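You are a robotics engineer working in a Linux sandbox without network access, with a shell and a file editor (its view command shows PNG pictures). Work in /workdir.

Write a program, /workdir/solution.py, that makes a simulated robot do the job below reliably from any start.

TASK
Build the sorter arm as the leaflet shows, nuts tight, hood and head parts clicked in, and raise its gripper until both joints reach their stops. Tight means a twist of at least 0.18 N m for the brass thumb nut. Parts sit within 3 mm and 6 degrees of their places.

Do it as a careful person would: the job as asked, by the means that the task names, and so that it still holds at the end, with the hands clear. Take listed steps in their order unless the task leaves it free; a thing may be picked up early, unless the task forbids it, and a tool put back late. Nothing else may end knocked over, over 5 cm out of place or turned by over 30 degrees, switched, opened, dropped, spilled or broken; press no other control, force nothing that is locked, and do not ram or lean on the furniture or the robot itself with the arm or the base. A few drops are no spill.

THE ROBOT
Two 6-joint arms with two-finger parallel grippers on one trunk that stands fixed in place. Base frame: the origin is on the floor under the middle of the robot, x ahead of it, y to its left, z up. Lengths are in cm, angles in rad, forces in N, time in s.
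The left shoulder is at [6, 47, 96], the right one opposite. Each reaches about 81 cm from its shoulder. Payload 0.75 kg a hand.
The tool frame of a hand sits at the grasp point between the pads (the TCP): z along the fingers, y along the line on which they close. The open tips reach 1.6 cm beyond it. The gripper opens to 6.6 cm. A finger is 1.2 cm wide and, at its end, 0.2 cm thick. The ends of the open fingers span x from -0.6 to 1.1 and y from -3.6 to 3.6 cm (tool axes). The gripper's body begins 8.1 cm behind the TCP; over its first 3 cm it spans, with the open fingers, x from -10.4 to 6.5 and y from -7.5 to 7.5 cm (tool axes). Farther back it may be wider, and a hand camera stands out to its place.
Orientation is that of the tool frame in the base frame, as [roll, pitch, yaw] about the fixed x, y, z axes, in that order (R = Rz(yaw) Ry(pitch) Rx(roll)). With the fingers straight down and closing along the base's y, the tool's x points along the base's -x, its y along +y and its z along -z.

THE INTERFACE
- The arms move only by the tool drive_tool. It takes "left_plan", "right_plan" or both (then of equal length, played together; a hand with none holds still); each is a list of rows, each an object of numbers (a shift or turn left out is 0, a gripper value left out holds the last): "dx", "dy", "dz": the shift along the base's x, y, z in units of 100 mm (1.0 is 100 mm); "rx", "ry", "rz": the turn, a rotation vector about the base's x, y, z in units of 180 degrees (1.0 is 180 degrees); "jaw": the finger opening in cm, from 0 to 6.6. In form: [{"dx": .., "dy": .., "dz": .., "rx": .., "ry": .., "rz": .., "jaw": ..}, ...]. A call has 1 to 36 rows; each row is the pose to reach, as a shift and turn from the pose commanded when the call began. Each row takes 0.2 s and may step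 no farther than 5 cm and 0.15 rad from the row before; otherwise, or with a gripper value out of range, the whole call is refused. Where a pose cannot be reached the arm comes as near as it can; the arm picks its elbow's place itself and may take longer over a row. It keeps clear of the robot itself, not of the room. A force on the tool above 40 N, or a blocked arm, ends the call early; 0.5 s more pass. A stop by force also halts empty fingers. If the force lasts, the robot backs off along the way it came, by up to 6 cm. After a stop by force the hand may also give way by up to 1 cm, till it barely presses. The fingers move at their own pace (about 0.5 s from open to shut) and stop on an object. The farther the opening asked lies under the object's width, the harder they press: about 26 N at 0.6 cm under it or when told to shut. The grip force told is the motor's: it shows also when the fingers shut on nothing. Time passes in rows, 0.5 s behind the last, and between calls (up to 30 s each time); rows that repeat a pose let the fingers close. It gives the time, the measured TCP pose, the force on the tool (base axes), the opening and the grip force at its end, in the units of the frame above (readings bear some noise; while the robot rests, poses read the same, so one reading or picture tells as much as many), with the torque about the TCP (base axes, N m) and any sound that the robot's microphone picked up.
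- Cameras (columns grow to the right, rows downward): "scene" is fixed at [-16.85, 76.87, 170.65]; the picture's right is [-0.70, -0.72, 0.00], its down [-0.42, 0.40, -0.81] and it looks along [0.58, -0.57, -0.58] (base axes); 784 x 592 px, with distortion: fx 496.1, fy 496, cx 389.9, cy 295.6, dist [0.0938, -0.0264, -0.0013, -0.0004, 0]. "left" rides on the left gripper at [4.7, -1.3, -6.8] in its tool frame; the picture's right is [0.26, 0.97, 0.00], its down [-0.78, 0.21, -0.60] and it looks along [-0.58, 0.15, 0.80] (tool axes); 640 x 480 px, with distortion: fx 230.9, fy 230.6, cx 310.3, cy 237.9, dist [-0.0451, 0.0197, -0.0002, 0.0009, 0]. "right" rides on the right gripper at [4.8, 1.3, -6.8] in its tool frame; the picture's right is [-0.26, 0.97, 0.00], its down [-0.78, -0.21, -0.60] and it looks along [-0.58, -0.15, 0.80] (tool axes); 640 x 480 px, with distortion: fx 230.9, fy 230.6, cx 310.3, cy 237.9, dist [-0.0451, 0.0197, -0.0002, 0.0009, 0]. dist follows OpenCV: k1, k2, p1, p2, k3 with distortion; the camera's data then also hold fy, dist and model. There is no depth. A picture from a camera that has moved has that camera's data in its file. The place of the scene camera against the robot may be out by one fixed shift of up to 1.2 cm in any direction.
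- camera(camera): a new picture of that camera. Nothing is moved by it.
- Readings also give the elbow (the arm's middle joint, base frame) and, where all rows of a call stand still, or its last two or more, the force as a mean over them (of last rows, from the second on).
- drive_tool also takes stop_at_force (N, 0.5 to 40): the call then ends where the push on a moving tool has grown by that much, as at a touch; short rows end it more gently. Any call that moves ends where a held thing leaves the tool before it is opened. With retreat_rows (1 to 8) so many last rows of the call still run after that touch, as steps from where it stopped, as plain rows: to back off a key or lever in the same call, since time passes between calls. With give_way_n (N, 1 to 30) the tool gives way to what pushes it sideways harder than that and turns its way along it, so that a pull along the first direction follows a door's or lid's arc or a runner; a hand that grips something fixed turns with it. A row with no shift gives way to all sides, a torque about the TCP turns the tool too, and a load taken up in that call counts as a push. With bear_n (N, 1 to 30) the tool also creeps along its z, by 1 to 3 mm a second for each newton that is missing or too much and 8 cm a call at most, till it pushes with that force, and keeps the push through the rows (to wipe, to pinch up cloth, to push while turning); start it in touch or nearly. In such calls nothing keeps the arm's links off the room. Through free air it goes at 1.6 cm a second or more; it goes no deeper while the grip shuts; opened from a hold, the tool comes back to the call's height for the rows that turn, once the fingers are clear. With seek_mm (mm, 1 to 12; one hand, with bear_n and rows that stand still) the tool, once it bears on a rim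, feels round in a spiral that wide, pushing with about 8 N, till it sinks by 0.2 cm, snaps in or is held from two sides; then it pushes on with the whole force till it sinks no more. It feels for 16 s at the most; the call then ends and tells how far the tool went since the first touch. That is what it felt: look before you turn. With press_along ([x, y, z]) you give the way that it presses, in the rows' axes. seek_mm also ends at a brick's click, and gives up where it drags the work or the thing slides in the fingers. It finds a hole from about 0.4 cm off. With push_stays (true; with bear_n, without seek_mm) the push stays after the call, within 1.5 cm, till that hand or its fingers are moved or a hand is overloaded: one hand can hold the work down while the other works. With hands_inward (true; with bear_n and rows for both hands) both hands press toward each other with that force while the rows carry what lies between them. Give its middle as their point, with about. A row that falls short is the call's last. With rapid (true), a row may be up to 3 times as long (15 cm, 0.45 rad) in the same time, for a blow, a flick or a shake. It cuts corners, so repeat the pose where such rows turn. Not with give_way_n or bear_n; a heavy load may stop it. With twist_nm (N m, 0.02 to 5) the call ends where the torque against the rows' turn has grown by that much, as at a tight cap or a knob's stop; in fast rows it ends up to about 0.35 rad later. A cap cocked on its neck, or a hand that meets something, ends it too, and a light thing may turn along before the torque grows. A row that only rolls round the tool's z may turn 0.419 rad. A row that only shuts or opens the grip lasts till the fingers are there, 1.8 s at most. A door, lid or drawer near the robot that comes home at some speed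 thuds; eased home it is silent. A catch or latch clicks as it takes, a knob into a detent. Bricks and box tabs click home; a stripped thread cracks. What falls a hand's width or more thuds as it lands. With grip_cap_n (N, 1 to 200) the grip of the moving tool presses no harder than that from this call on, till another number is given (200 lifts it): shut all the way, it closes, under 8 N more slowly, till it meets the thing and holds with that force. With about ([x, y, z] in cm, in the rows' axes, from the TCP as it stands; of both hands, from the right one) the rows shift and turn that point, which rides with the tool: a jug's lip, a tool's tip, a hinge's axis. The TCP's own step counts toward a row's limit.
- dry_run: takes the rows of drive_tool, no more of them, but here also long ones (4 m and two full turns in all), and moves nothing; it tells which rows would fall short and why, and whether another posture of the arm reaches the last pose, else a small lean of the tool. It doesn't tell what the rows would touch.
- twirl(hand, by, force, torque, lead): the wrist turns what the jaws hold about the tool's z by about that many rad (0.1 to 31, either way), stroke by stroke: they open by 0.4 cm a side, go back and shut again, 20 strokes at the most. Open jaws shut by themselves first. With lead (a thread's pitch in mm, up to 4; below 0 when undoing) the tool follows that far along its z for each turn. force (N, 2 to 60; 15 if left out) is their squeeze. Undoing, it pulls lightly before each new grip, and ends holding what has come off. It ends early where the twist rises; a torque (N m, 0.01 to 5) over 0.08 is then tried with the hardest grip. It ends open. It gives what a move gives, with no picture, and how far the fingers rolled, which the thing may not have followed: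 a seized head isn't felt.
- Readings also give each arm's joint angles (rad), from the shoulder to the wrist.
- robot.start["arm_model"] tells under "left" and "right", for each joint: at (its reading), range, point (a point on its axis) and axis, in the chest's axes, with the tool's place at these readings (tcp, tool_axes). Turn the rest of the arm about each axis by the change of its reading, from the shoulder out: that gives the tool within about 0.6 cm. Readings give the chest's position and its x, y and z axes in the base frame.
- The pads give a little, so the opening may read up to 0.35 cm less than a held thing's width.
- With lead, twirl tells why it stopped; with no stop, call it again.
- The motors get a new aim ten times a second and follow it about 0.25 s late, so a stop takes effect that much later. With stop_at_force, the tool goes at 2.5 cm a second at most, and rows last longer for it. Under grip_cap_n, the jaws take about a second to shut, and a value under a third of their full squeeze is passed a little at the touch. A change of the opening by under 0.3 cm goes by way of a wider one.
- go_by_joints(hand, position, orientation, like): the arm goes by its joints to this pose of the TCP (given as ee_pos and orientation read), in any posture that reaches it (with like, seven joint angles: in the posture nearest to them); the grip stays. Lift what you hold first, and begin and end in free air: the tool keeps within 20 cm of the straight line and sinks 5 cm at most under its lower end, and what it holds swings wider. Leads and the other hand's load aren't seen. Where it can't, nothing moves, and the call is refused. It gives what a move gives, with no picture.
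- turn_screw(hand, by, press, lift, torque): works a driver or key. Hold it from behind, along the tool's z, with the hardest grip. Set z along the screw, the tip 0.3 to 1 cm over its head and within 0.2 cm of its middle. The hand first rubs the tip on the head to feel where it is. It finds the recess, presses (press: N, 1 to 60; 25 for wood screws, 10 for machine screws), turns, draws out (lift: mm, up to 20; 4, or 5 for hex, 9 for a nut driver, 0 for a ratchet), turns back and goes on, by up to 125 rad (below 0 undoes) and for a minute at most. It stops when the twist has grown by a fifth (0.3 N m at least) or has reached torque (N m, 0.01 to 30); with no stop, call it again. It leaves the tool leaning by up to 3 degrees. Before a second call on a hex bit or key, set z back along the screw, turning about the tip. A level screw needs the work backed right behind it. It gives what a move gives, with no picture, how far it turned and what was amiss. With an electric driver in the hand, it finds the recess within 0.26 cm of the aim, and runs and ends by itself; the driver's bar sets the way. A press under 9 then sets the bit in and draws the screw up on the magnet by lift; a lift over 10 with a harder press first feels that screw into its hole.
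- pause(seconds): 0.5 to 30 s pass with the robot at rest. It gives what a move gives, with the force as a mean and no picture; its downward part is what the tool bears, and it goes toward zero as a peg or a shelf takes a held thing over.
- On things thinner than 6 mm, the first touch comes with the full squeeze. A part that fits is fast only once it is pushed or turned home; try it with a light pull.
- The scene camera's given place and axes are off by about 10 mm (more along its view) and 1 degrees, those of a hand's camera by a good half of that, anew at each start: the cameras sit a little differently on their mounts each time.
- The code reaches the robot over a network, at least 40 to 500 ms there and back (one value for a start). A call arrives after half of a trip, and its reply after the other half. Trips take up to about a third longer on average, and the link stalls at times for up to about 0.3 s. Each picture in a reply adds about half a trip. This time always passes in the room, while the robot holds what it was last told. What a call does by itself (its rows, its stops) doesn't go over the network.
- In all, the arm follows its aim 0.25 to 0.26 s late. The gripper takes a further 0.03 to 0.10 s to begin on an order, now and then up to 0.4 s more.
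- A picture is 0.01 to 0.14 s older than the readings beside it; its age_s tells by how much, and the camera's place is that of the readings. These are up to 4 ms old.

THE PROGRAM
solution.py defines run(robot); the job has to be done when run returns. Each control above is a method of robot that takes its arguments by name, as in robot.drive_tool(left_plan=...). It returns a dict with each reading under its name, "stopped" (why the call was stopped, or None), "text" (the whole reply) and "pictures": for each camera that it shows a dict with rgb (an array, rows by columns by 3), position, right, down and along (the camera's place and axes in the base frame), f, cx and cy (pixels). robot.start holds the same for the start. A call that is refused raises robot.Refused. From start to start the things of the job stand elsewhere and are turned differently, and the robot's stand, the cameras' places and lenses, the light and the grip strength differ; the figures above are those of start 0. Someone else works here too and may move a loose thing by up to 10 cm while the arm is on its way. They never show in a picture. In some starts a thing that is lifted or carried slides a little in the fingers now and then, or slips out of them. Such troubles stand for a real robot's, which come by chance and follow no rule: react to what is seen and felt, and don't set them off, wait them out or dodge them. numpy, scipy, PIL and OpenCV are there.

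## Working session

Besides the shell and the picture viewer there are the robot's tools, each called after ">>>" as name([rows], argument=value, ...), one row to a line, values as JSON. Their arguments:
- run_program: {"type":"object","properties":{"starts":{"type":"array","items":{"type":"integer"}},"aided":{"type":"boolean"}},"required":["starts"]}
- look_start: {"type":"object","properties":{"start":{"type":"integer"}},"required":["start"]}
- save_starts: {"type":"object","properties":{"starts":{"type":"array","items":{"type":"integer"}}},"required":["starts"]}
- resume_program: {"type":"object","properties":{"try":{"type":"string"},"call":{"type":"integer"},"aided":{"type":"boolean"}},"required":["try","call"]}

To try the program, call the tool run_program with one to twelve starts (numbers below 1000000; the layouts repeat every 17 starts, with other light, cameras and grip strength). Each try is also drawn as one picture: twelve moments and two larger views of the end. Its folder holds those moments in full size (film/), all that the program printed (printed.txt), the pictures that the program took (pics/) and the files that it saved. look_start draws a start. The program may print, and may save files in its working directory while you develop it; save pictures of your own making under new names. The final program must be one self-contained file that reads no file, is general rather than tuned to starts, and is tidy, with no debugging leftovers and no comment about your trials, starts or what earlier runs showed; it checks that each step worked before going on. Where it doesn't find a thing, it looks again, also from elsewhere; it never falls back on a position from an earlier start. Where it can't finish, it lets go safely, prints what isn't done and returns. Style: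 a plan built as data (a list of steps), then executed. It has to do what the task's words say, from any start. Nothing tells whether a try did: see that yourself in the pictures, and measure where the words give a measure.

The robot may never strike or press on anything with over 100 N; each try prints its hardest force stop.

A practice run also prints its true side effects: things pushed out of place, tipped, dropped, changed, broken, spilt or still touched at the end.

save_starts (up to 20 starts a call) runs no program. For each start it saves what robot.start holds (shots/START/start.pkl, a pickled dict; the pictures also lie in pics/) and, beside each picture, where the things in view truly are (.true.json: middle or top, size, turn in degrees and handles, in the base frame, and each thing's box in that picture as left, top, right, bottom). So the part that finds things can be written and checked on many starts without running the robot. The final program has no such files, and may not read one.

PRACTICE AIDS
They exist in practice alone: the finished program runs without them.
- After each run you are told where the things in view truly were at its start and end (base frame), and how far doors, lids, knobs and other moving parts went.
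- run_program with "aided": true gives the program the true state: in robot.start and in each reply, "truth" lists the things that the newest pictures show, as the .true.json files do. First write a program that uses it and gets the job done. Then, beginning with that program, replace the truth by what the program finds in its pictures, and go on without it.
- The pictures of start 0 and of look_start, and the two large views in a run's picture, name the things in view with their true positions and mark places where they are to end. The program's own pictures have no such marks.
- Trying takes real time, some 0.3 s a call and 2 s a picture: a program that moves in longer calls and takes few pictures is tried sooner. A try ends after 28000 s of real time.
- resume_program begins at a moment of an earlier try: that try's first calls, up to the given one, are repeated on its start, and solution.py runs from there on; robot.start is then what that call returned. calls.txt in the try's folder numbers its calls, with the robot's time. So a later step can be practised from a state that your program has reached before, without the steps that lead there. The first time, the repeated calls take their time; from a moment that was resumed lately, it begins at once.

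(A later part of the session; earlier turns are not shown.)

```bash
cd /workdir; cat src/f_world.py
```

```text
# ---------------------------------------------------------------- what is on the desk

PINCH = pose((0, 0, 1.0))


@dataclass(eq=False)
class Thing:
    solid: Solid
    frame: np.ndarray
    kind: Kind = None
    seat: Seat = None
    sureness: float = 0.0
    surprises: int = 0
    astray: bool = False


def clearance(solid, frame, things, within=2.5):
    return min([within] + [gap_between(solid, inv(thing.frame) @ frame, thing.solid, within) for thing in things])


def tipped_over(kind, frame, turn):
    """The part's pose after that turn about its core."""
    return pose(apply(frame, kind.core), rot(turn) @ frame[:3, :3]) @ pose(-kind.core)


def turns_of(kind, frame):
    """The poses in which the part is the same as in this one."""
    return [frame @ pose(axes=rot_z(2 * math.pi * k / kind.folds)) for k in range(kind.folds)]


def lie_of(kind, frame):
    """The part's nearest posture, and the turn that would lay it level in that posture."""
    turns = turns_of(kind, frame)
    posture, up = max(((posture, turn[:3, :3] @ posture.up) for posture in kind.postures for turn in turns), key=lambda each: each[1][2])
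    return posture, np.cross(up, UP) / np.sinc(math.acos(min(up[2], 1.0)) / math.pi)


class View:
    """A hand camera's picture, with the arm's readings at that moment."""

    def __init__(self, arm, data, tint):
        self.arm, self.angles, self.gap = arm, arm.angles, round(arm.gap, 2)
        self.picture = Picture(data, tint)

    @property
    def eye(self):
        return self.arm.tool_at(self.angles) @ self.arm.mount

    def blockers(self, things=()):
        into = inv(self.eye)
        return [(fingers(self.gap), inv(self.arm.mount))] + [(thing.solid, into @ thing.frame) for thing in things]

    def onto(self, pixels, height):
        """Where the pixels' rays meet a level plane."""
        eye = self.eye
        rays = self.picture.rays(pixels) @ eye[:3, :3].T
        return eye[:3, 3] + rays * ((height - eye[2, 3]) / np.minimum(rays[:, 2:], -1e-3))


def fit_mount(view):
    """The camera's place on the hand, from the outline of the fingers."""
    mount = view.arm.mount
    fits = [Fit(view.picture, fingers(view.gap), inv(shifted(mount, (x, 0, z))), inv(mount), [0.6] * 3 + [0.005] * 3,
                search=36, reaches=(12, 10, 8, 5, 3)) for x in (-0.4, 0.4) for z in (-0.7, 0, 0.7)]
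    return max(fits, key=lambda fit: fit.score)


def base_guesses(view, count=8):
    """Places on the desk at which the base's orange pieces would best cover the picture's orange."""
    orange = cv2.GaussianBlur(view.picture.looks(ORANGE), (0, 0), 5)
    orange = np.minimum(orange, 0.3) - 0.5 * np.minimum(cv2.GaussianBlur(orange, (0, 0), 18), 0.3)
    marks = np.array([middle for middle, material in zip(BASE.middles, BASE.materials) if material == ORANGE])
    marks = np.r_[marks, rectangle((PAD_X - 2, PAD_X + 2), (FRONT_Y - 1, FRONT_Y + 1), 1.9)]
    places = np.array([(x, y, DESK + FEET) for x in np.arange(25, 66, 1.2) for y in np.arange(-25, 32, 1.2)])
    into, found = inv(view.eye), []
    for yaw in np.arange(0, 360, 6) * DEG:
        points = apply(into, (places[:, None] + marks @ rot_z(yaw).T).reshape(-1, 3))
        pixels = view.picture.pixels(ideal_of(points)).reshape(len(places), -1, 2)
        scores = (sample(orange, pixels) * view.picture.shows(points).reshape(len(places), -1)).sum(1)
        found += [(scores[k], pose(places[k], rot_z(yaw))) for k in np.argsort(-scores)[:12]]
    guesses = []
    for _, frame in sorted(found, key=lambda item: -item[0]):
        if all(norm(difference(frame, other) * (1, 1, 1, 0, 0, 12)) > 2.4 for other in guesses):
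            guesses.append(frame)
            if len(guesses) == count:
                break
    return guesses


def blobs(view, colour, blockers, threshold, on_known):
    """Middle (px) and area (px) of each patch of that colour beside the known things, or also on them where they lack it."""
    look = cv2.GaussianBlur(view.picture.looks(colour), (0, 0), 1.0)
    mask = cv2.morphologyEx((look > threshold).astype(np.uint8), cv2.MORPH_OPEN, np.ones((3, 3), np.uint8))
    rows, columns = np.nonzero(mask[::2, ::2])
    if len(rows):
        known = np.zeros(mask[::2, ::2].shape, np.uint8)
        material = cast_all(blockers, view.picture.rays(2 * np.c_[columns, rows]))[1]
        known[rows, columns] = np.isin(material, (colour, FINGER, PLAIN, KNURL, HOLE)) if on_known else material != NOTHING
        mask[cv2.dilate(cv2.resize(known, mask.shape[::-1], interpolation=cv2.INTER_NEAREST), np.ones((7, 7), np.uint8)) > 0] = 0
    mask = cv2.morphologyEx(mask, cv2.MORPH_CLOSE, np.ones((5, 5), np.uint8))
    _, _, stats, middles = cv2.connectedComponentsWithStats(mask)
    return [(middle, stat[4]) for middle, stat in zip(middles[1:], stats[1:]) if stat[4] >= 20]


def fit_loose(view, kind, frame, blockers, spread, search=0, reaches=(4, 3, 2), start=np.zeros(6)):
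    """Fits a part that lies about; spread is along and about the desk's axes. Gives the fit and the part's pose."""
    eye = view.eye
    hinge = inv(eye) @ pose(apply(frame, kind.core))
    distance = norm(hinge[:3, 3])
    fit = Fit(view.picture, kind.solid, inv(eye) @ frame, hinge, spread, blockers, search, reaches, min(3.0, max(1.5, 45 / distance)), start)
    return fit, eye @ fit.frame


def turn_fits(view, kind, posture, place, blockers, keep=3):
    """The best fits of a part that has that posture and its core near that place, turned in any way."""
    eye, trials = view.eye, []
    distance = norm(place - eye[:3, 3])
    search = int(min(24, 300 / distance))
    for lying in kind.lying(posture, 15):
        frame = pose(place, lying[:3, :3]) @ pose(-kind.core)
        outline = Outline(view.picture, kind.solid, inv(eye) @ frame, blockers, 110 / distance)
        if np.count_nonzero(outline.telling) > 8:
            trials.append((outline.best_shift(view.picture, inv(eye) @ frame, search)[1], frame))
    trials.sort(key=lambda trial: -trial[0])
    return [fit_loose(view, kind, frame, blockers, [2, 2, 0.4, 0.04, 0.04, 0.3], search, (4, 3, 3, 2)) for _, frame in trials[:keep]]


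def colour_lead(view, solid, frames, blockers):
    """How much better (-1 to 1) the first of two poses explains the colours where the two would look different."""
    frames = [inv(view.eye) @ frame for frame in frames]
    corners = view.picture.pixels(ideal_of(np.concatenate([apply(frame, solid.corners) for frame in frames])))
    low, high = np.clip([corners.min(0), corners.max(0)], 0, view.picture.size - 1)
    pixels = np.stack(np.meshgrid(*np.linspace(low, high, 60).T), -1).reshape(-1, 2)
    rays = view.picture.rays(pixels)
    materials = [np.where(which == 0, material, NOTHING) for _, material, which in (cast_all([(solid, frame), *blockers], rays) for frame in frames)]
    differ = materials[0] != materials[1]
    matches = np.full((2, len(pixels)), 0.5)
    for colour in LOOKS.keys() & set(solid.materials):
        look = np.minimum(sample(view.picture.looks(colour), pixels[None])[0], 1)
        matches = np.where(np.equal(materials, colour), look, matches)
    return float((matches[0] - matches[1])[differ].sum() / (np.count_nonzero(differ) + 40))


class Bench:
    """The robot's arms and all that is known about the things in front of them."""

    def __init__(self, robot):
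        self.robot = robot
        self.arms = [Arm(robot, 'left'), Arm(robot, 'right')]
        self.calibration = Calibration(self.arms)
        self.tints = {'left': [], 'right': []}
        self.base = Thing(BASE, self.calibration.base())
        self.parts, self.mistakes, self.setbacks, self.snags = [], [], [], []
        self.landmarks, self.shares = BASE, np.zeros(2)

    @property
    def desk(self):
        return self.calibration.base()[2, 3] - FEET

    @property
    def clicks(self):
        return sum(arm.clicks for arm in self.arms)

    def loose(self, kind):
        return [part for part in self.parts if part.kind is kind and not part.seat]

    def part_in(self, seat):
        return next((part for part in self.parts if part.seat is seat), None)

    def grudge(self, arm, line):
        """The cost of doing something again with an arm and a direction that met with trouble in this step."""
        return 0.7 * sum(failed is arm and line @ other > 0.9 for failed, other in self.setbacks)

    def missing(self):
        return [kind for kind in KINDS.values() if sum(part.kind is kind for part in self.parts) < kind.number]

    def look(self, arm, wide=False):
        """Takes a picture. Wide ones, which mostly show the desk, tell the camera's colour cast."""
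        data, tints = self.robot.camera(camera=arm.side)['pictures'][arm.side], self.tints[arm.side]
        view = View(arm, data, None if wide or not tints else np.median(tints, axis=0))
        if wide:
            tints.append(view.picture.tint)
        if arm.held:
            arm.held.frame = arm.tool @ arm.in_hand
        mark('look')  # dev
        return view

    def move_base(self, frame):
        for part in self.parts:
            if part.seat:
                part.frame = frame @ inv(self.base.frame) @ part.frame
        self.base.frame = frame

    def renew_landmarks(self):
        """The parts that are in place help to find the base."""
        seated = [part for part in self.parts if part.seat and part.kind.colour != GLASS]
        self.landmarks = Solid(self.base.solid.pieces + [
            piece for part in seated for piece in moved(inv(self.base.frame) @ part.frame, part.solid.pieces)])

    def move_joints(self, shares):
        """Takes the kit's arm, with the parts in its head, to be raised by these shares of its joints' ranges."""
        base = self.base.frame
        for part in filter(None, map(self.part_in, HEAD_POCKETS)):
            part.frame = base @ lifted(shares)[1] @ inv(base @ lifted(self.shares)[1]) @ part.frame
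        self.shares, self.base.solid = shares, base_solid(shares)
        self.renew_landmarks()

    def sight_head(self, view):
        """Finds how far the kit's arm is raised; gives the head's distance from its end position (infinite if it isn't seen)."""
        base = inv(view.eye) @ self.base.frame
        head = Solid(forearm_pieces() + [piece for seat in HEAD_POCKETS if self.part_in(seat)
                                         for piece in moved(seat.frame, KINDS[seat.kind].solid.pieces)])

        def fit_at(shares):
            guess = base @ lifted(np.array(shares))[1]
            return Fit(view.picture, head, guess, guess @ pose(HEAD_MIDDLE), [1.5, 0.5, 1.5, 0.01, 0.05, 0.025], view.blockers(), 27, (8, 6, 4, 3, 2))

        fit = fit_at(self.shares)
        if fit.score < 0.5:
            fit = max([fit, *map(fit_at, itertools.product(np.linspace(0, 1, 7), np.linspace(0, 1, 4)))], key=lambda each: each.evidence)
        keep('head', view, fit)  # dev
        if fit.score < 0.35 or fit.found < 15:
            return math.inf
        seen = inv(base) @ fit.frame @ pose(HEAD_MIDDLE)

        def misfit(shares):
            return difference(seen, lifted(np.array(shares))[1] @ pose(HEAD_MIDDLE))[[0, 2, 4]] * (1, 1, 8)

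        self.move_joints(np.array(min(itertools.product(np.linspace(0, 1, 41), repeat=2), key=lambda shares: norm(misfit(shares)))))
        note(' head', fit.score, fit.found, self.shares * JOINT_RANGES / DEG, misfit((1, 1)), joints_now())  # dev
        return norm(misfit((1, 1)) * (0.3, 1, 0.5))

    def accept_base(self, view, fit):
        sighted = self.calibration.update(view.arm, view.angles, fit)
        self.move_base(view.eye @ sighted)

    def search_base(self, view):
        """Looks for the base anywhere in the picture."""
        fits = []
        for frame in base_guesses(view):
            guess = inv(view.eye) @ frame
            fits.append(Fit(view.picture, BASE, guess, guess, [2, 2, 2, 0.08, 0.08, 0.1], view.blockers(),
                            search=10, reaches=(10, 8, 6, 5, 4, 3, 2)))
        fit = max(fits, key=lambda each: each.found)
        if fit.score < 0.4 or fit.found < 50:
            return None
        self.calibration.restart_base(view.eye @ fit.frame)
        self.accept_base(view, fit)
        return fit

    def fit_base(self, view):
        """Fits the base near its known place; it looks wider only if much of it should show and doesn't."""
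        guess, hinge = inv(view.eye) @ self.calibration.base(), inv(view.arm.mount)
        blockers = view.blockers([part for part in self.parts if part.kind.colour == GLASS or not part.seat])
        spread = np.array([1, 1, 1, 0.05, 0.05, 0.05])
        fit = Fit(view.picture, self.landmarks, guess, hinge, 0.25 * spread, blockers)
        for search, reaches in ((21, (10, 8, 6, 4, 3, 2)), (39, (12, 10, 8, 6, 4, 3, 2))):
            if fit.score < 0.6 and fit.count > 80:
                wider = Fit(view.picture, self.landmarks, guess, hinge, 0.8 * spread, blockers, search, reaches)
                fit = wider if wider.score > min(0.45, fit.score + 0.25) and wider.found > 1.15 * fit.found else fit
        keep('base', view, fit)  # dev
        return fit if max(fit.score, fit.merit - 0.08) > 0.33 and fit.found > 12 else None

    def sight_base(self, view):
        """Refines the calibration by a picture taken in free air."""
        fit = self.fit_base(view)
        if fit:
            surprise = norm(difference(view.eye @ fit.frame, self.calibration.base()) * (1, 1, 0, 0, 0, 15))
            if self.parts and surprise > 0.6:
                self.calibration.loosen_base(0.3 * surprise)
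            self.accept_base(view, fit)
        return fit

    def near(self, view, place, radius, things):
        """The things that may hide something at that place."""
        eye = view.eye[:3, 3]
        line = np.linspace(eye, place, 12)
        return [thing for thing in things if thing.solid.distance(apply(inv(thing.frame), line), radius + 2).min() < radius + 2]

    def resting_place(self, view, pixel, height):
        """The first place on a pixel's ray that is no more than that high above the base with its parts, or above a tray."""
        into = inv(self.base.frame)
        places = [view.onto(pixel, floor + height)[0] for floor in np.arange(self.desk + 0.4, self.desk + 13, 0.4)[::-1]]
        return next((place for place in places[:-1] if self.landmarks.cast(apply(into, place), -UP[None])[0][0] < height + 0.2), places[-1])

    def spots(self, views, colour, known, threshold, astray):
        """Patches of a colour within the working area, grouped by place: lists of (area, view, pixel)."""
        groups, reach = [], 28 if astray else 21
        for view in views:
            for pixel, area in blobs(view, colour, view.blockers(known), threshold, astray):
                place = self.resting_place(view, pixel, 1.4)
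                ahead, aside = np.abs(place - self.base.frame[:3, 3])[:2]
                size = area * (norm(place - view.eye[:3, 3]) / view.picture.focal) ** 2
                if ahead < reach and aside < reach + 49 and 0.8 < size < 70:
                    group = next((group for middle, group in groups if norm(middle - place) < 2.0), None)
                    if group is None:
                        groups.append((place, group := []))
                    group.append((area, view, pixel))
        return [(place, sorted(group, key=lambda spot: -spot[0])) for place, group in groups]

    def weigh(self, views, kind, frame, known):
        """How well a part at that pose agrees with all the views, and the pose refined by them."""
        merits, weights, steps = [0.3], [25.0], [np.zeros(6)]
        for view in views:
            core = apply(frame, kind.core)
            if view.picture.shows(apply(inv(view.eye), core[None]))[0] and norm(core - view.eye[:3, 3]) < 48:
                blockers = view.blockers(self.near(view, core, kind.radius, known))
                fit, found = fit_loose(view, kind, frame, blockers, [0.3, 0.3, 0.3, 0.04, 0.04, 0.05], 4, (3, 2))
                merits.append(fit.merit)
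                weights.append(fit.count)
                steps.append(difference(found, frame))
        step = np.average(steps, axis=0, weights=np.array(weights) * np.array(merits) ** 3)
        return np.average(merits, weights=weights), nudged(frame, step)

    def readings(self, views, kind, posture, spots, known):
        """The poses that a part in that posture may have behind these spots, each with its merit in all the views."""
        fits = []
        for _, view, pixel in spots:
            place = self.resting_place(view, pixel, kind.height_of(kind.core, posture))
            fits += turn_fits(view, kind, posture, place, view.blockers(self.near(view, place, kind.radius, known)))
        frames = [frame for fit, frame in sorted(fits, key=lambda each: -each[0].merit)[:4] if fit.merit > 0.35]
        tried = []
        for frame in frames + [frame @ HALF_TURN for frame in frames[:kind.folds == 1]]:
            if all(norm(difference(frame, other) * (1, 1, 1, 3, 3, 3)) > 0.7 for other in tried):
                tried.append(frame)
                yield self.weigh(views, kind, frame, known)

    def candidates(self, views, kinds, known, threshold, astray):
        """Each way to read a patch in the views as one of these kinds of part: (merit, part), the best first."""
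        found = []
        for colour in {kind.colour for kind in kinds}:
            for (_, group), kind in itertools.product(self.spots(views, colour, known, threshold, astray), kinds):
                for posture in kind.postures[:None if astray else 1] if kind.colour == colour else ():
                    for merit, frame in self.readings(views, kind, posture, group[:2], known):
                        doubts = sum(other is kind and lie is posture and norm(at - frame[:3, 3]) < 1.5 for other, lie, at in self.mistakes)
                        found.append((merit - 0.1 * doubts - 0.03 * (posture is not UPRIGHT), Thing(kind.solid, frame, kind, astray=astray)))
        return sorted(found, key=lambda each: -each[0])

    def take_stock(self, views, astray=False, least=0.4):
        """Adds the parts that the views show and that aren't known yet; no two of them share a place.
        Parts that have gone astray may lie farther off, on the base, or toppled over."""
        for threshold in (0.5, 0.35, 0.65):
            for merit, part in self.candidates(views, self.missing(), [self.base] + self.parts, threshold, astray):
                beside = [other if other.seat else Thing(other.solid, raised(other.frame, part.frame[2, 3] - other.frame[2, 3])) for other in self.parts]
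                if merit > least and part.kind in self.missing() and clearance(part.solid, part.frame, beside) > -0.2 - 0.3 * astray and (
                        clearance(part.solid, part.frame, [self.base]) > -0.5):
                    self.parts.append(part)
                    note(' found', part.kind.name, merit, lie_of(part.kind, part.frame)[0], apply(part.frame, part.kind.core)) if astray else 0  # dev

    def fit_part(self, view, part, frame, slack):
        """Fits a part within about slack (cm) of that pose. It stands level unless the picture says otherwise."""
        kind = part.kind
        others = [thing for thing in [self.base] + self.parts if thing is not part]
        blockers = view.blockers(self.near(view, apply(frame, kind.core), kind.radius, others))
        turn = 0.03 + 0.08 * slack
        starts = [np.array([0, 0, z * min(slack, 0.5), 0, 0, yaw * turn]) for z, yaw in ((0, 0), (1, 0), (-1, 0), (0, 1), (0, -1))]

        def best(guess, tipping):
            spread = [slack, slack, 0.15 + 0.3 * slack, tipping, tipping, turn]
            fits = [fit_loose(view, kind, guess, blockers, spread, 0, (4, 3, 2))]
            fits += [fit_loose(view, kind, guess, blockers, spread, int(10 + 24 * slack), (8, 6, 4, 3, 2), start) for start in starts]
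            return max(fits, key=lambda each: each[0].evidence)

        levelling = lie_of(kind, frame)[1]
        fit, found = best(tipped_over(kind, frame, levelling), 0.012)
        guesses = [found, frame]
        if slack > 1 and fit.merit < 0.75:
            guesses += [tipped_over(kind, found, 20 * DEG * rot_z(heading)[0]) for heading in np.arange(0, 360, 60) * DEG]
        tipped, tipped_frame = max((best(guess, turn) for guess in guesses), key=lambda each: each[0].evidence)
        lead = (tipped.evidence - fit.evidence) / max(fit.count, 1)
        if norm(lie_of(kind, tipped_frame)[1]) > 2.5 * DEG and lead > (0.1 if norm(levelling) < 8 * DEG else -0.04):
            return tipped, tipped_frame
        return fit, found

    def sight_part(self, view, part, slack):
        fit, frame = self.fit_part(view, part, part.frame, slack)
        keep('part', view, fit)  # dev
        if fit.merit < 0.25:
            return None
        part.frame = frame
        return fit

    def check_turn(self, view, part, fit):
        """Weighs whether a part that was just sighted lies the other way round, and if so turns it in the mind."""
        leads = []
        for twin in part.kind.twins + part.kind.flips * part.astray:
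            other, frame = self.fit_part(view, part, part.frame @ twin, 0.3)
            colours = colour_lead(view, part.solid, (part.frame, frame), view.blockers())
            leads.append((fit.evidence - other.evidence + 30 * colours + 4 * part.astray, frame))
            note(' turn', fit.merit, other.merit, fit.evidence, other.evidence, colours)  # dev
        lead, frame = min(leads, key=lambda each: each[0], default=(0.0, None))
        part.sureness += lead
        if part.sureness < 0:
            part.frame, part.sureness = frame, -part.sureness
            raise Trouble('it lies the other way round')

    def sight_held(self, view):
        """Fits the part in the fingers. It stays close to how it was gripped unless the picture shows that it slid."""
        arm, into = view.arm, inv(view.arm.mount)
        blockers = view.blockers(self.near(view, arm.held.frame[:3, 3], arm.held.kind.radius, [self.base]))

        def fit_within(search, shift, turn):
            spread = shift, 0.05, shift, min(turn, 0.03), turn, max(0.03, 0.5 * turn)
            return Fit(view.picture, arm.held.solid, into @ arm.gripped, into @ PINCH, spread, blockers, search, (8, 6, 4, 3, 2))

        fit = firm = fit_within(0, 0.15, 0.008)
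        for search, shift, turn in ((0, 0.3, 0.1), (12, 0.3, 0.1), (30, 0.6, 0.25)):
            if fit.merit < (0.6 if search else 0.85):
                wider = fit_within(search, shift, turn)
                fit = wider if wider.evidence > fit.evidence + 0.1 * fit.count + 3 else fit
        keep('held', view, fit)  # dev
        fit.level = int(fit is not firm)  # dev
        if fit.merit > 0.3:
            arm.in_hand = arm.mount @ fit.frame
            arm.held.frame = arm.tool @ arm.in_hand
            if fit is not firm:
                arm.gripped = arm.in_hand
        return fit
```

```bash
cd /workdir; cat src/g_plan.py
```

```text
# ---------------------------------------------------------------- choosing grasps and ways

BACKDROP = Solid([slab(PLAIN, [(18, 0), (40, 0), (40, 28), (35, 28)], 1, (-24, 24))])
TRUNK = Solid([peg(PLAIN, 0, 0, (60, 200), 10, 8), box(PLAIN, (-30, 18), 60, (78, 85))])
HOVER, PICK_HOVER, FREE, RELAY_COST = 1.5, 4.0, 2.0, 3.0
STROKE, NUT_OPEN, NUT_HOLD = 2.2, 3.5, np.array([0, 0, 1.2])
HOOK_SPOT, HOOK_CLEAR, HOOK_BEARING, BACKED_OFF = np.array([15.9, ARM_Y, HEAD_TOP - 0.4]), 0.9, 0.15, pose((0, 0, -8))
RESTS = [seat.place[:2] for seat in (BOARD_PINS, BATTERY_BAY, CRADLES[1], *STRAP_POSTS)] + [
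    (x, y) for x in (2, 5, 8, 16) for y in (5.2, 6.6)]


@dataclass(frozen=True, eq=False)
class Grasp:
    """The tool's pose in the part's frame."""
    tool: np.ndarray
    width: float
    play: float
    lean: int
    cost: float

    @property
    def wide(self):
        return min(self.width + 1.3, WIDE_OPEN)

    @property
    def loose(self):
        return min(self.width + 0.6, WIDE_OPEN)


@functools.lru_cache(maxsize=None)
def grasps_of(kind):
    """Each grip with the hand leaning about its closing line. A lean with the camera on top gives the better view."""
    grasps = []
    for grip in kind.grips:
        leans = [lean for lean in (0, 3, 6, 10, 15, 20, 25, 30, 35, 40, 45) if lean <= grip.lean]
        for yaw, flip, spot, lean in itertools.product(grip.yaws, (-90, 90), grip.spots, leans + [-a for a in leans[1:]]):
            axes = rot_z((yaw + flip) * DEG) @ DOWN @ rot_y(lean * DEG)
            tip = spot + 0.3 * axes[:, 2] * (1, 1, 0) + UP * abs(axes[2, 0]) * (0.6 if lean > 0 else 1.0)
            cost = grip.cost + 0.1 * grip.spots.index(spot) + abs(lean) / (60 if lean > 0 else 30) + (lean / 45) ** 2
            grasps.append(Grasp(pose(tip - TIP * axes[:, 2], axes), grip.width, grip.play, lean, cost))
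    return sorted(grasps, key=lambda grasp: grasp.cost)


@functools.lru_cache(maxsize=None)
def turning_grasps(kind, posture, onward):
    """Grasps from between the side that is up and the one that is to come up, with the fingertips off the ground in both."""
    grasps, offsets = [], (-30, -15, 0, 15, 30) if onward is posture else (-10, -5, 0, 5, 10)
    for (width, spot, play), flip, offset in itertools.product(posture.pinches, (0, 180), offsets):
        lean = round((posture.tilt + onward.tilt) / 2) + offset
        axes = rot_z(posture.heading * DEG) @ rot_y(lean * DEG) @ DOWN @ rot_z(flip * DEG)
        tool = pose(spot, axes) @ pose((-0.25, 0, 0.5 - TIP))
        for each in (posture, onward):
            tool = shifted(tool, max(0, 0.15 - kind.height_of(apply(tool, padded_fingers(width).corners), each).min()) * each.up)
        grasps.append(Grasp(tool, width, play, lean, abs(offset) / 45 + play))
    return grasps


class Room:
    """The obstacles, apart from one part that is being handled. The margins kept from them may be eased."""

    def __init__(self, bench, but=None, ease=0.0):
        self.desk, self.snags, self.ease = bench.desk, bench.snags, ease
        self.things = [bench.base, Thing(BACKDROP, pose(bench.base.frame[:3, 3])), Thing(TRUNK, pose()),
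                       *(part for part in bench.parts if part is not but)]

    def finger_room(self, tool, gap):
        return clearance(padded_fingers(gap), tool, self.things)

    def body_room(self, arm, angles):
        tool, joints = arm.tool_at(angles), arm.chain.links(angles)[1]
        forearm = np.linspace(joints[2], joints[3], 16)
        return min(clearance(HAND_BODY, tool, self.things), apply(tool, HAND_BODY.corners)[:, 2].min() - self.desk - 2,
                   *(thing.solid.distance(apply(inv(thing.frame), forearm), 7).min() - 4 for thing in self.things))

    def cost(self, arm, tool, gap, rise, finger_margin):
        """How awkward it is to come down on that pose from rise above it (infinite: it can't be done)."""
        tools = [raised(tool, height) for height in (0, rise / 2, rise)]
        postures = [arm.angles_for(each) for each in tools]
        if any(angles is None for angles in postures):
            return math.inf
        body = finger = math.inf
        for each, angles in zip(tools, postures):
            body = min(body, self.body_room(arm, angles) + self.ease)
            finger = min(finger, self.finger_room(each, gap) + self.ease) if body > 0.4 else 0
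            if body < 0.4 or finger < finger_margin:
                return math.inf
        for share in (0.12, 0.25, 0.37, 0.75):
            if finger_margin <= finger < 0.8:
                finger = min(finger, self.finger_room(raised(tool, share * rise), gap) + self.ease)
        if finger < finger_margin:
            return math.inf
        limits = np.minimum(postures[0] - JOINT_LOW, JOINT_HIGH - postures[0])[2:].min()
        stretch = max(map(arm.chain.stretch, tools))
        return float(2 * ramp(body, 1.6, 0.4) + ramp(finger, finger_margin + 0.3, finger_margin)
                     + ramp(stretch, 57.5, 60.2) + 1.5 * ramp(stretch, 59.6, 60.2) + 2 * ramp(limits, 0.25, 0))

    def spare(self, arm, angles):
        """The clearance of the hand and of what it holds."""
        tool = arm.tool_at(angles)
        spare = min(self.body_room(arm, angles) + 0.5, self.finger_room(tool, round(arm.gap, 1)), apply(tool, (0, 0, TIP))[2] - self.desk - 1)
        if arm.held:
            frame = tool @ arm.in_hand
            lowest = apply(frame, arm.held.solid.corners)[:, 2].min()
            spare = min(spare, clearance(arm.held.solid, frame, self.things), lowest - self.desk - 1)
        return spare

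    def way_out(self, arm, start):
        """Joint angles along the straight line on which the hand gets clear soonest."""
        tool, first, ways = arm.tool_at(start), self.spare(arm, start), []
        for slope, heading in [(0, 0), *itertools.product((0.3, 0.9), np.arange(0, 360, 45) * DEG)]:
            path, spares = [start], [first]
            while len(path) < 8 and spares[-1] < FREE:
                angles = arm.angles_for(shifted(tool, 1.2 * len(path) * unit(rot_z(heading) @ (slope, 0, 1))))
                if angles is None:
                    break
                path.append(angles)
                spares.append(min(self.spare(arm, angles), FREE))
            ways.append((sum(FREE - spare for spare in spares) + (9 - len(path)) * (FREE - spares[-1])
                         + 10 * (first - min(spares)) + slope, path))
            if not slope and spares[-1] >= FREE and len(path) < 4:
                break
        return min(ways, key=lambda way: way[0])[1]

    def way_is_free(self, arm, path, margin):
        ends = [(arm.tool_at(end)[:3, 3], self.spare(arm, end)) for end in (path[0], path[-1])]
        for first, second in zip(path, path[1:]):
            step = difference(arm.tool_at(second), arm.tool_at(first))
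            count = int((norm(step[:3]) + 15 * np.abs(second - first).max()) / 2.5) + 1
            for angles in np.linspace(first, second, count + 1)[1:]:
                place = arm.tool_at(angles)[:3, 3]
                if self.spare(arm, angles) < min(margin, *(spare - 0.2 + 0.1 * norm(place - end) for end, spare in ends)):
                    return False
        return True

    def detour(self, arm, start, goal):
        """Grows a tree of free moves from either end till the two can be joined."""
        chance, trees = np.random.default_rng(0), ([[start]], [[goal]])
        for count in range(600):
            own, other = trees[count % 2], trees[1 - count % 2]
            branch = own[chance.integers(len(own) // 2, len(own))]
            via = arm.angles_for(nudged(arm.tool_at(branch[-1]), chance.normal((0, 0, 3, 0, 0, 0), (3, 3, 3, 0.12, 0.12, 0.2))))
            if via is not None and self.spare(arm, via) > 1.2 and self.way_is_free(arm, [branch[-1], via], 1.0):
                own.append(branch + [via])
                if self.way_is_free(arm, [via, other[-1][-1]], 1.0):
                    return trees[0][-1] + trees[1][-1][::-1]
        raise Trouble(f'no free way for the {arm.side} arm')

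    def way(self, arm, goal):
        """Joint angles that lead to the goal: out into free air, across (higher up if need be) and in."""
        leave, enter = self.way_out(arm, arm.aim), self.way_out(arm, goal)
        ends = leave[-1], enter[-1]
        for margin in (FREE, 1.2, 0.6):
            for height, back in ((0, 0), (8, 0), (14, 0), (8, 8), (19, 0), (14, 8), (24, 0), (24, 8), (30, 4), (30, 12)):
                vias = [arm.aloft(raised(tool, max(0.0, self.desk + height - tool[2, 3])), back) for tool in map(arm.tool_at, ends)]
                if all(via is not None for via in vias) and self.way_is_free(arm, [ends[0], *vias, ends[1]], margin):
                    return [*leave, *vias, *enter[::-1]]
        return [*leave, *self.detour(arm, *ends), *enter[::-1]]


def canted(kind, grasp, angle):
    """The part tipped across the closing line, as little raised as keeps its lowest edge on the seat."""
    frame = pose(axes=rot(np.cross(grasp.tool[:3, 1], UP) * angle * DEG))
    return raised(frame, -apply(frame, kind.solid.corners)[:, 2].min()) if angle else frame


@dataclass(frozen=True)
class Landing:
    """A way to set a part down: into its seat, with the pose cant relative to it, or at a rest to be gripped anew."""
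    cost: float
    arm: Arm
    grasp: Grasp
    cant: np.ndarray = None
    rest: np.ndarray = None


def landings(bench, room, seat, arms, grasps):
    """The ways to put a part into its seat, the best first; tipped ones only where the hand has no room otherwise."""
    frame, found = bench.base.frame @ seat.frame, []
    for angles in ((0,), (4, -4), (7, -7), (10, -10)):
        for arm, grasp, angle in itertools.product(arms, grasps, angles):
            cant = canted(KINDS[seat.kind], grasp, angle)
            cost = room.cost(arm, frame @ cant @ grasp.tool, grasp.loose, seat.entry + HOVER, 0.05)
            if cost < math.inf:
                roll = arm.chain.sign * arm.angles_for(frame @ cant @ grasp.tool)[5]
                cost += (0.1 * abs(roll + STROKE) + max(roll, 0) + 0.1 * abs(grasp.lean)) * seat.threaded
                cost += bench.grudge(arm, grasp.tool[:3, 1])
                found.append(Landing(grasp.cost + cost + 0.3 * abs(angle), arm, grasp, cant))
        if any(landing.cost < 3.2 for landing in found):
            break
    return sorted(found, key=lambda landing: landing.cost)


def pick_cost(room, arm, kind, frame, grasp):
    """The cost of picking a part up with that grasp, and the part's pose to go by."""
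    options = []
    for turn in turns_of(kind, frame):
        tool = turn @ grasp.tool
        angles = arm.angles_for(tool) if tool[2, 2] < -0.3 else None
        if angles is not None:
            snags = sum((tool[:3, 1] @ snag[:3, 1]) ** 2 for snag in room.snags if norm(snag[:3, 3] - tool[:3, 3]) < 2.5)
            options.append((0.15 * abs(angles[5]) + 0.5 * ramp(arm.chain.stretch(tool), 50, 60) + 5 * abs(tool[2, 1]) + 2 * snags, turn))
    best = math.inf, None
    for cost, turn in sorted(options, key=lambda option: option[0]):
        if cost < best[0]:
            best = min(best, (cost + room.cost(arm, turn @ grasp.tool, grasp.wide, PICK_HOVER, 0.15), turn), key=lambda option: option[0])
    return best


@dataclass(frozen=True)
class Leg:
    """One pick: the arm, the grasp, the part's pose to go by, and where to set it down if it is to be gripped anew."""
    cost: float
    arm: Arm
    grasp: Grasp
    frame: np.ndarray
    rest: np.ndarray = None


NO_LEG = Leg(math.inf, None, None, None)


def direct_leg(room, kind, frame, options, limit=math.inf):
    best = NO_LEG
    for landing in options:
        if landing.cost < min(best.cost, limit):
            cost, turn = pick_cost(room, landing.arm, kind, frame, landing.grasp)
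            best = min(best, Leg(landing.cost + cost, landing.arm, landing.grasp, turn, landing.rest), key=lambda leg: leg.cost)
    return best


def resting_poses(bench, room, kind, posture):
    """Poses in which a part lies safely on something flat on the base, each with a cost for a narrow footing."""
    bottom = kind.solid.corners[kind.solid.corners[:, 2] < 0.35].max(0)[:2] if posture is UPRIGHT else np.full(2, 2.0)
    for (x, y), lying in itertools.product(RESTS, kind.lying(posture, 30)):
        frame = bench.base.frame @ pose((x, y, 0), lying[:3, :3] @ posture.axes.T)
        things = [(thing.solid, inv(frame) @ thing.frame) for thing in room.things]
        for footing, cost in ((1.3, 0), (0.72, 3)):
            half_x, half_y = np.minimum(0.9 * bottom, (1.3, footing))
            feet = np.r_[rectangle((-half_x, half_x), (-half_y, half_y), 12), [(0, 0, 12)]]
            heights = np.array([12 - cast_all([(solid, shifted(at, -foot)) for solid, at in things], -UP[None])[0][0] for foot in feet])
            if np.isfinite(heights).all() and np.ptp(heights) < 0.05:
                frame = bench.base.frame @ shifted(lying, (x, y, heights.min()))
                if clearance(kind.solid, raised(frame, 0.35), room.things) > 0.3:
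                    yield cost, frame
                break


def desk_poses(room, part, posture):
    """Poses in that posture at the place where the part lies, if that is on the desk or a tray; each with a cost."""
    corners = apply(part.frame, part.solid.corners)
    place = np.r_[(corners.min(0) + corners.max(0))[:2] / 2, corners[:, 2].min()]
    frames = [shifted(lying, place) for lying in part.kind.lying(posture, 30) if place[2] < room.desk + 1.0]
    return [(2.0, frame) for frame in frames if clearance(part.solid, frame, room.things) > 0.3]


def relay_leg(bench, room, part, options):
    """The best pick from which the part can be set down on the base, to go on to its seat from there."""
    picks = []
    for grasp, arm in itertools.product(grasps_of(part.kind), bench.arms):
        cost, turn = pick_cost(room, arm, part.kind, part.frame, grasp) if grasp.lean % 10 == 0 else (math.inf, None)
        if cost < math.inf:
            picks.append(Leg(grasp.cost + cost + bench.grudge(arm, grasp.tool[:3, 1]), arm, grasp, turn))
    picks.sort(key=lambda pick: pick.cost)
    best = NO_LEG
    for risk, rest in sorted(resting_poses(bench, room, part.kind, UPRIGHT), key=lambda each: each[0]) if picks else ():
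        onward = risk + direct_leg(room, part.kind, rest, options, best.cost - risk - picks[0].cost - 0.3).cost
        for pick in picks:
            if onward + pick.cost < best.cost - 0.3:
                cost, turn = pick_cost(room, pick.arm, part.kind, rest, pick.grasp)
                best = min(best, Leg(onward + pick.cost + cost, pick.arm, pick.grasp, pick.frame, turn), key=lambda leg: leg.cost)
    return best


def turning_landings(bench, room, part, posture, onward, options):
    """The ways to set a toppled part down in the posture onward, to go on from there by one of the options."""
    kind = part.kind
    rests = [*resting_poses(bench, room, kind, onward), *desk_poses(room, part, onward)]
    rests = sorted(((risk + direct_leg(room, kind, rest, options).cost, rest) for risk, rest in rests), key=lambda each: each[0])
    found = []
    for arm, grasp in itertools.product(bench.arms, turning_grasps(kind, posture, onward)):
        best, own = Landing(math.inf, arm, grasp), grasp.cost + bench.grudge(arm, grasp.tool[:3, 1]) + RELAY_COST
        for later, rest in rests:
            if own + later < best.cost - 0.5:
                cost, turn = pick_cost(room, arm, kind, rest, grasp)
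                best = min(best, Landing(own + later + cost, arm, grasp, rest=turn), key=lambda landing: landing.cost)
        found.append(best)
    return sorted(found, key=lambda landing: landing.cost)


def righting_landings(bench, room, part, posture, options):
    """The ways to set a toppled part down a quarter turn nearer to upright."""
    onward = part.kind.righted(posture)
    options = options if onward is UPRIGHT else righting_landings(bench, room, part, onward, options)
    return turning_landings(bench, room, part, posture, onward, options)


def plan_leg(bench, part, seat):
    """The next pick that brings the part nearer to its seat; with eased margins only if there is none without."""
    kind, posture = part.kind, lie_of(part.kind, part.frame)[0]
    options = landings(bench, Room(bench, part), seat, bench.arms, grasps_of(kind))
    if posture is not UPRIGHT:
        options = righting_landings(bench, Room(bench, part), part, posture, options)
    leg = NO_LEG
    for ease in (0, 0.3, 0.6) if options else ():
        room = Room(bench, part, ease)
        leg = direct_leg(room, kind, part.frame, options)
        if leg.cost > options[0].cost + RELAY_COST:
            if posture is UPRIGHT:
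                relay = relay_leg(bench, room, part, options)
            else:
                relay = direct_leg(room, kind, part.frame, turning_landings(bench, room, part, posture, posture, options))
            leg = min(leg, replace(relay, cost=relay.cost + RELAY_COST / 2), key=lambda each: each.cost)
        if leg.cost < math.inf:
            return replace(leg, cost=leg.cost + 10 * ease)
    return leg


def best_of(options, trouble):
    """The cheapest of (cost, ...) options, without its cost."""
    cost, *best = min(options, key=lambda option: option[0], default=(math.inf,))
    if cost == math.inf:
        raise Trouble(trouble)
    return best


def plan_press(bench, part):
    """The arm, and the pose in which its shut fingertips touch the middle of the part's top."""
    room = Room(bench, part)
    top = apply(part.frame, (0, 0, 12 - part.solid.cast(12 * UP, -UP[None])[0][0]))
    options = []
    for arm, yaw, lean in itertools.product(bench.arms, range(0, 360, 45), range(-30, 31, 10)):
        tool = pose(top, part.frame[:3, :3] @ rot_z(yaw * DEG) @ DOWN @ rot_y(lean * DEG)) @ pose((-0.6 * np.sign(lean), 0, -TIP))
        options.append((abs(lean) / 30 + room.cost(arm, tool, 0.0, 3.0, 0.1) + bench.grudge(arm, tool[:3, 1]), arm, tool))
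    return best_of(options, 'no hand can press on it')


def spin_pose(seat_frame, axes, height=0.0):
    """The hand around a nut that is that high above its seat."""
    return pose(apply(seat_frame, (0, 0, 1.0 + 0.6 * height + 0.6 * norm(axes[:2, 2]))), axes) @ pose(-NUT_HOLD)


def plan_spin(bench, nut):
    """The arm, its axes at the start of a stroke and half the stroke, to turn a nut by the last joint alone.
    A hand that has to lean makes short strokes, in which its fingertips stay about level."""
    room, frame, options = Room(bench, nut), bench.base.frame @ nut.seat.frame, []
    for arm, lean in itertools.product(bench.arms, range(19)):
        inward = unit((arm.chain.shoulder - frame[:3, 3]) * (1, 1, 0))
        tool = spin_pose(frame, rot(np.cross(UP, inward) * lean * DEG) @ rot_z(math.atan2(-inward[1], -inward[0])) @ DOWN)
        angles, stroke = arm.angles_for(tool), min(STROKE, 9 / max(lean, 1))
        if angles is not None:
            tool = tool @ pose(axes=rot_z(-stroke - arm.chain.sign * angles[5]))
            costs = [room.cost(arm, tool @ pose(axes=rot_z(roll)), NUT_OPEN, 2.4, 0.0) for roll in np.linspace(0, 2 * stroke, 7)]
            options.append((0.3 * lean + max(costs) + 2 * ramp(arm.chain.stretch(tool), 58, 60), arm, tool[:3, :3], stroke))
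    return best_of(options, 'no hand can turn it')


def hook(base, axes, shares, sink=HOOK_CLEAR):
    """The open hand with its lower fingertip that far under the head's plate; it has those axes while the head is down."""
    tip = np.array([0.5, -np.sign(axes[2, 1]) * WIDE_OPEN / 2, TIP])
    return base @ lifted(shares)[1] @ pose(HOOK_SPOT - sink * UP, axes) @ pose(-tip)


def lift_path(shares, count):
    """The shares of the joints on the way to their stops: the upper arm gives way first."""
    between = np.array([1, shares[1]])
    return [*np.linspace(shares, between, count + 1), *np.linspace(between, np.ones(2), count + 1)[1:]]


def plan_lift(bench):
    """The arm, and its axes on the base, to lift the head from the front or from a side."""
    room, base, options = Room(bench), bench.base.frame, []
    for arm, swing, dip, flip in itertools.product(bench.arms, range(-90, 91, 15), (5, 10, 15), (90, -90)):
        axes = rot_z((180 + swing) * DEG) @ rot_y((90 + dip) * DEG) @ rot_z(flip * DEG)
        tools = [hook(base, axes, shares) for shares in lift_path(bench.shares, 2)]
        tools = [tools[0] @ BACKED_OFF, *tools, hook(base, axes, np.ones(2), -3), tools[-1] @ BACKED_OFF]
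        postures = [arm.angles_for(tool) for tool in tools]
        if all(angles is not None for angles in postures) and np.abs(np.diff(postures, axis=0)).max() < 0.9:
            body = min(room.body_room(arm, angles) for angles in postures)
            finger = room.finger_room(tools[1], WIDE_OPEN)
            limits = min(np.minimum(angles - JOINT_LOW, JOINT_HIGH - angles).min() for angles in postures)
            if body > 0.8 and finger > 0.3:
                cost = abs(dip - 10) / 15 + 2 * ramp(body, 2.5, 0.8) + 2 * ramp(finger, 0.7, 0.3) + 2 * ramp(limits, 0.3, 0)
                stretches = [arm.chain.stretch(tool) for tool in tools]
                cost += 1.5 * ramp(max(stretches), 45, 60) + 3 * ramp(min(stretches), 39, 30)
                options.append((cost + bench.grudge(arm, axes[:, 2]), arm, axes))
    return best_of(options, 'no hand reaches the head')
```

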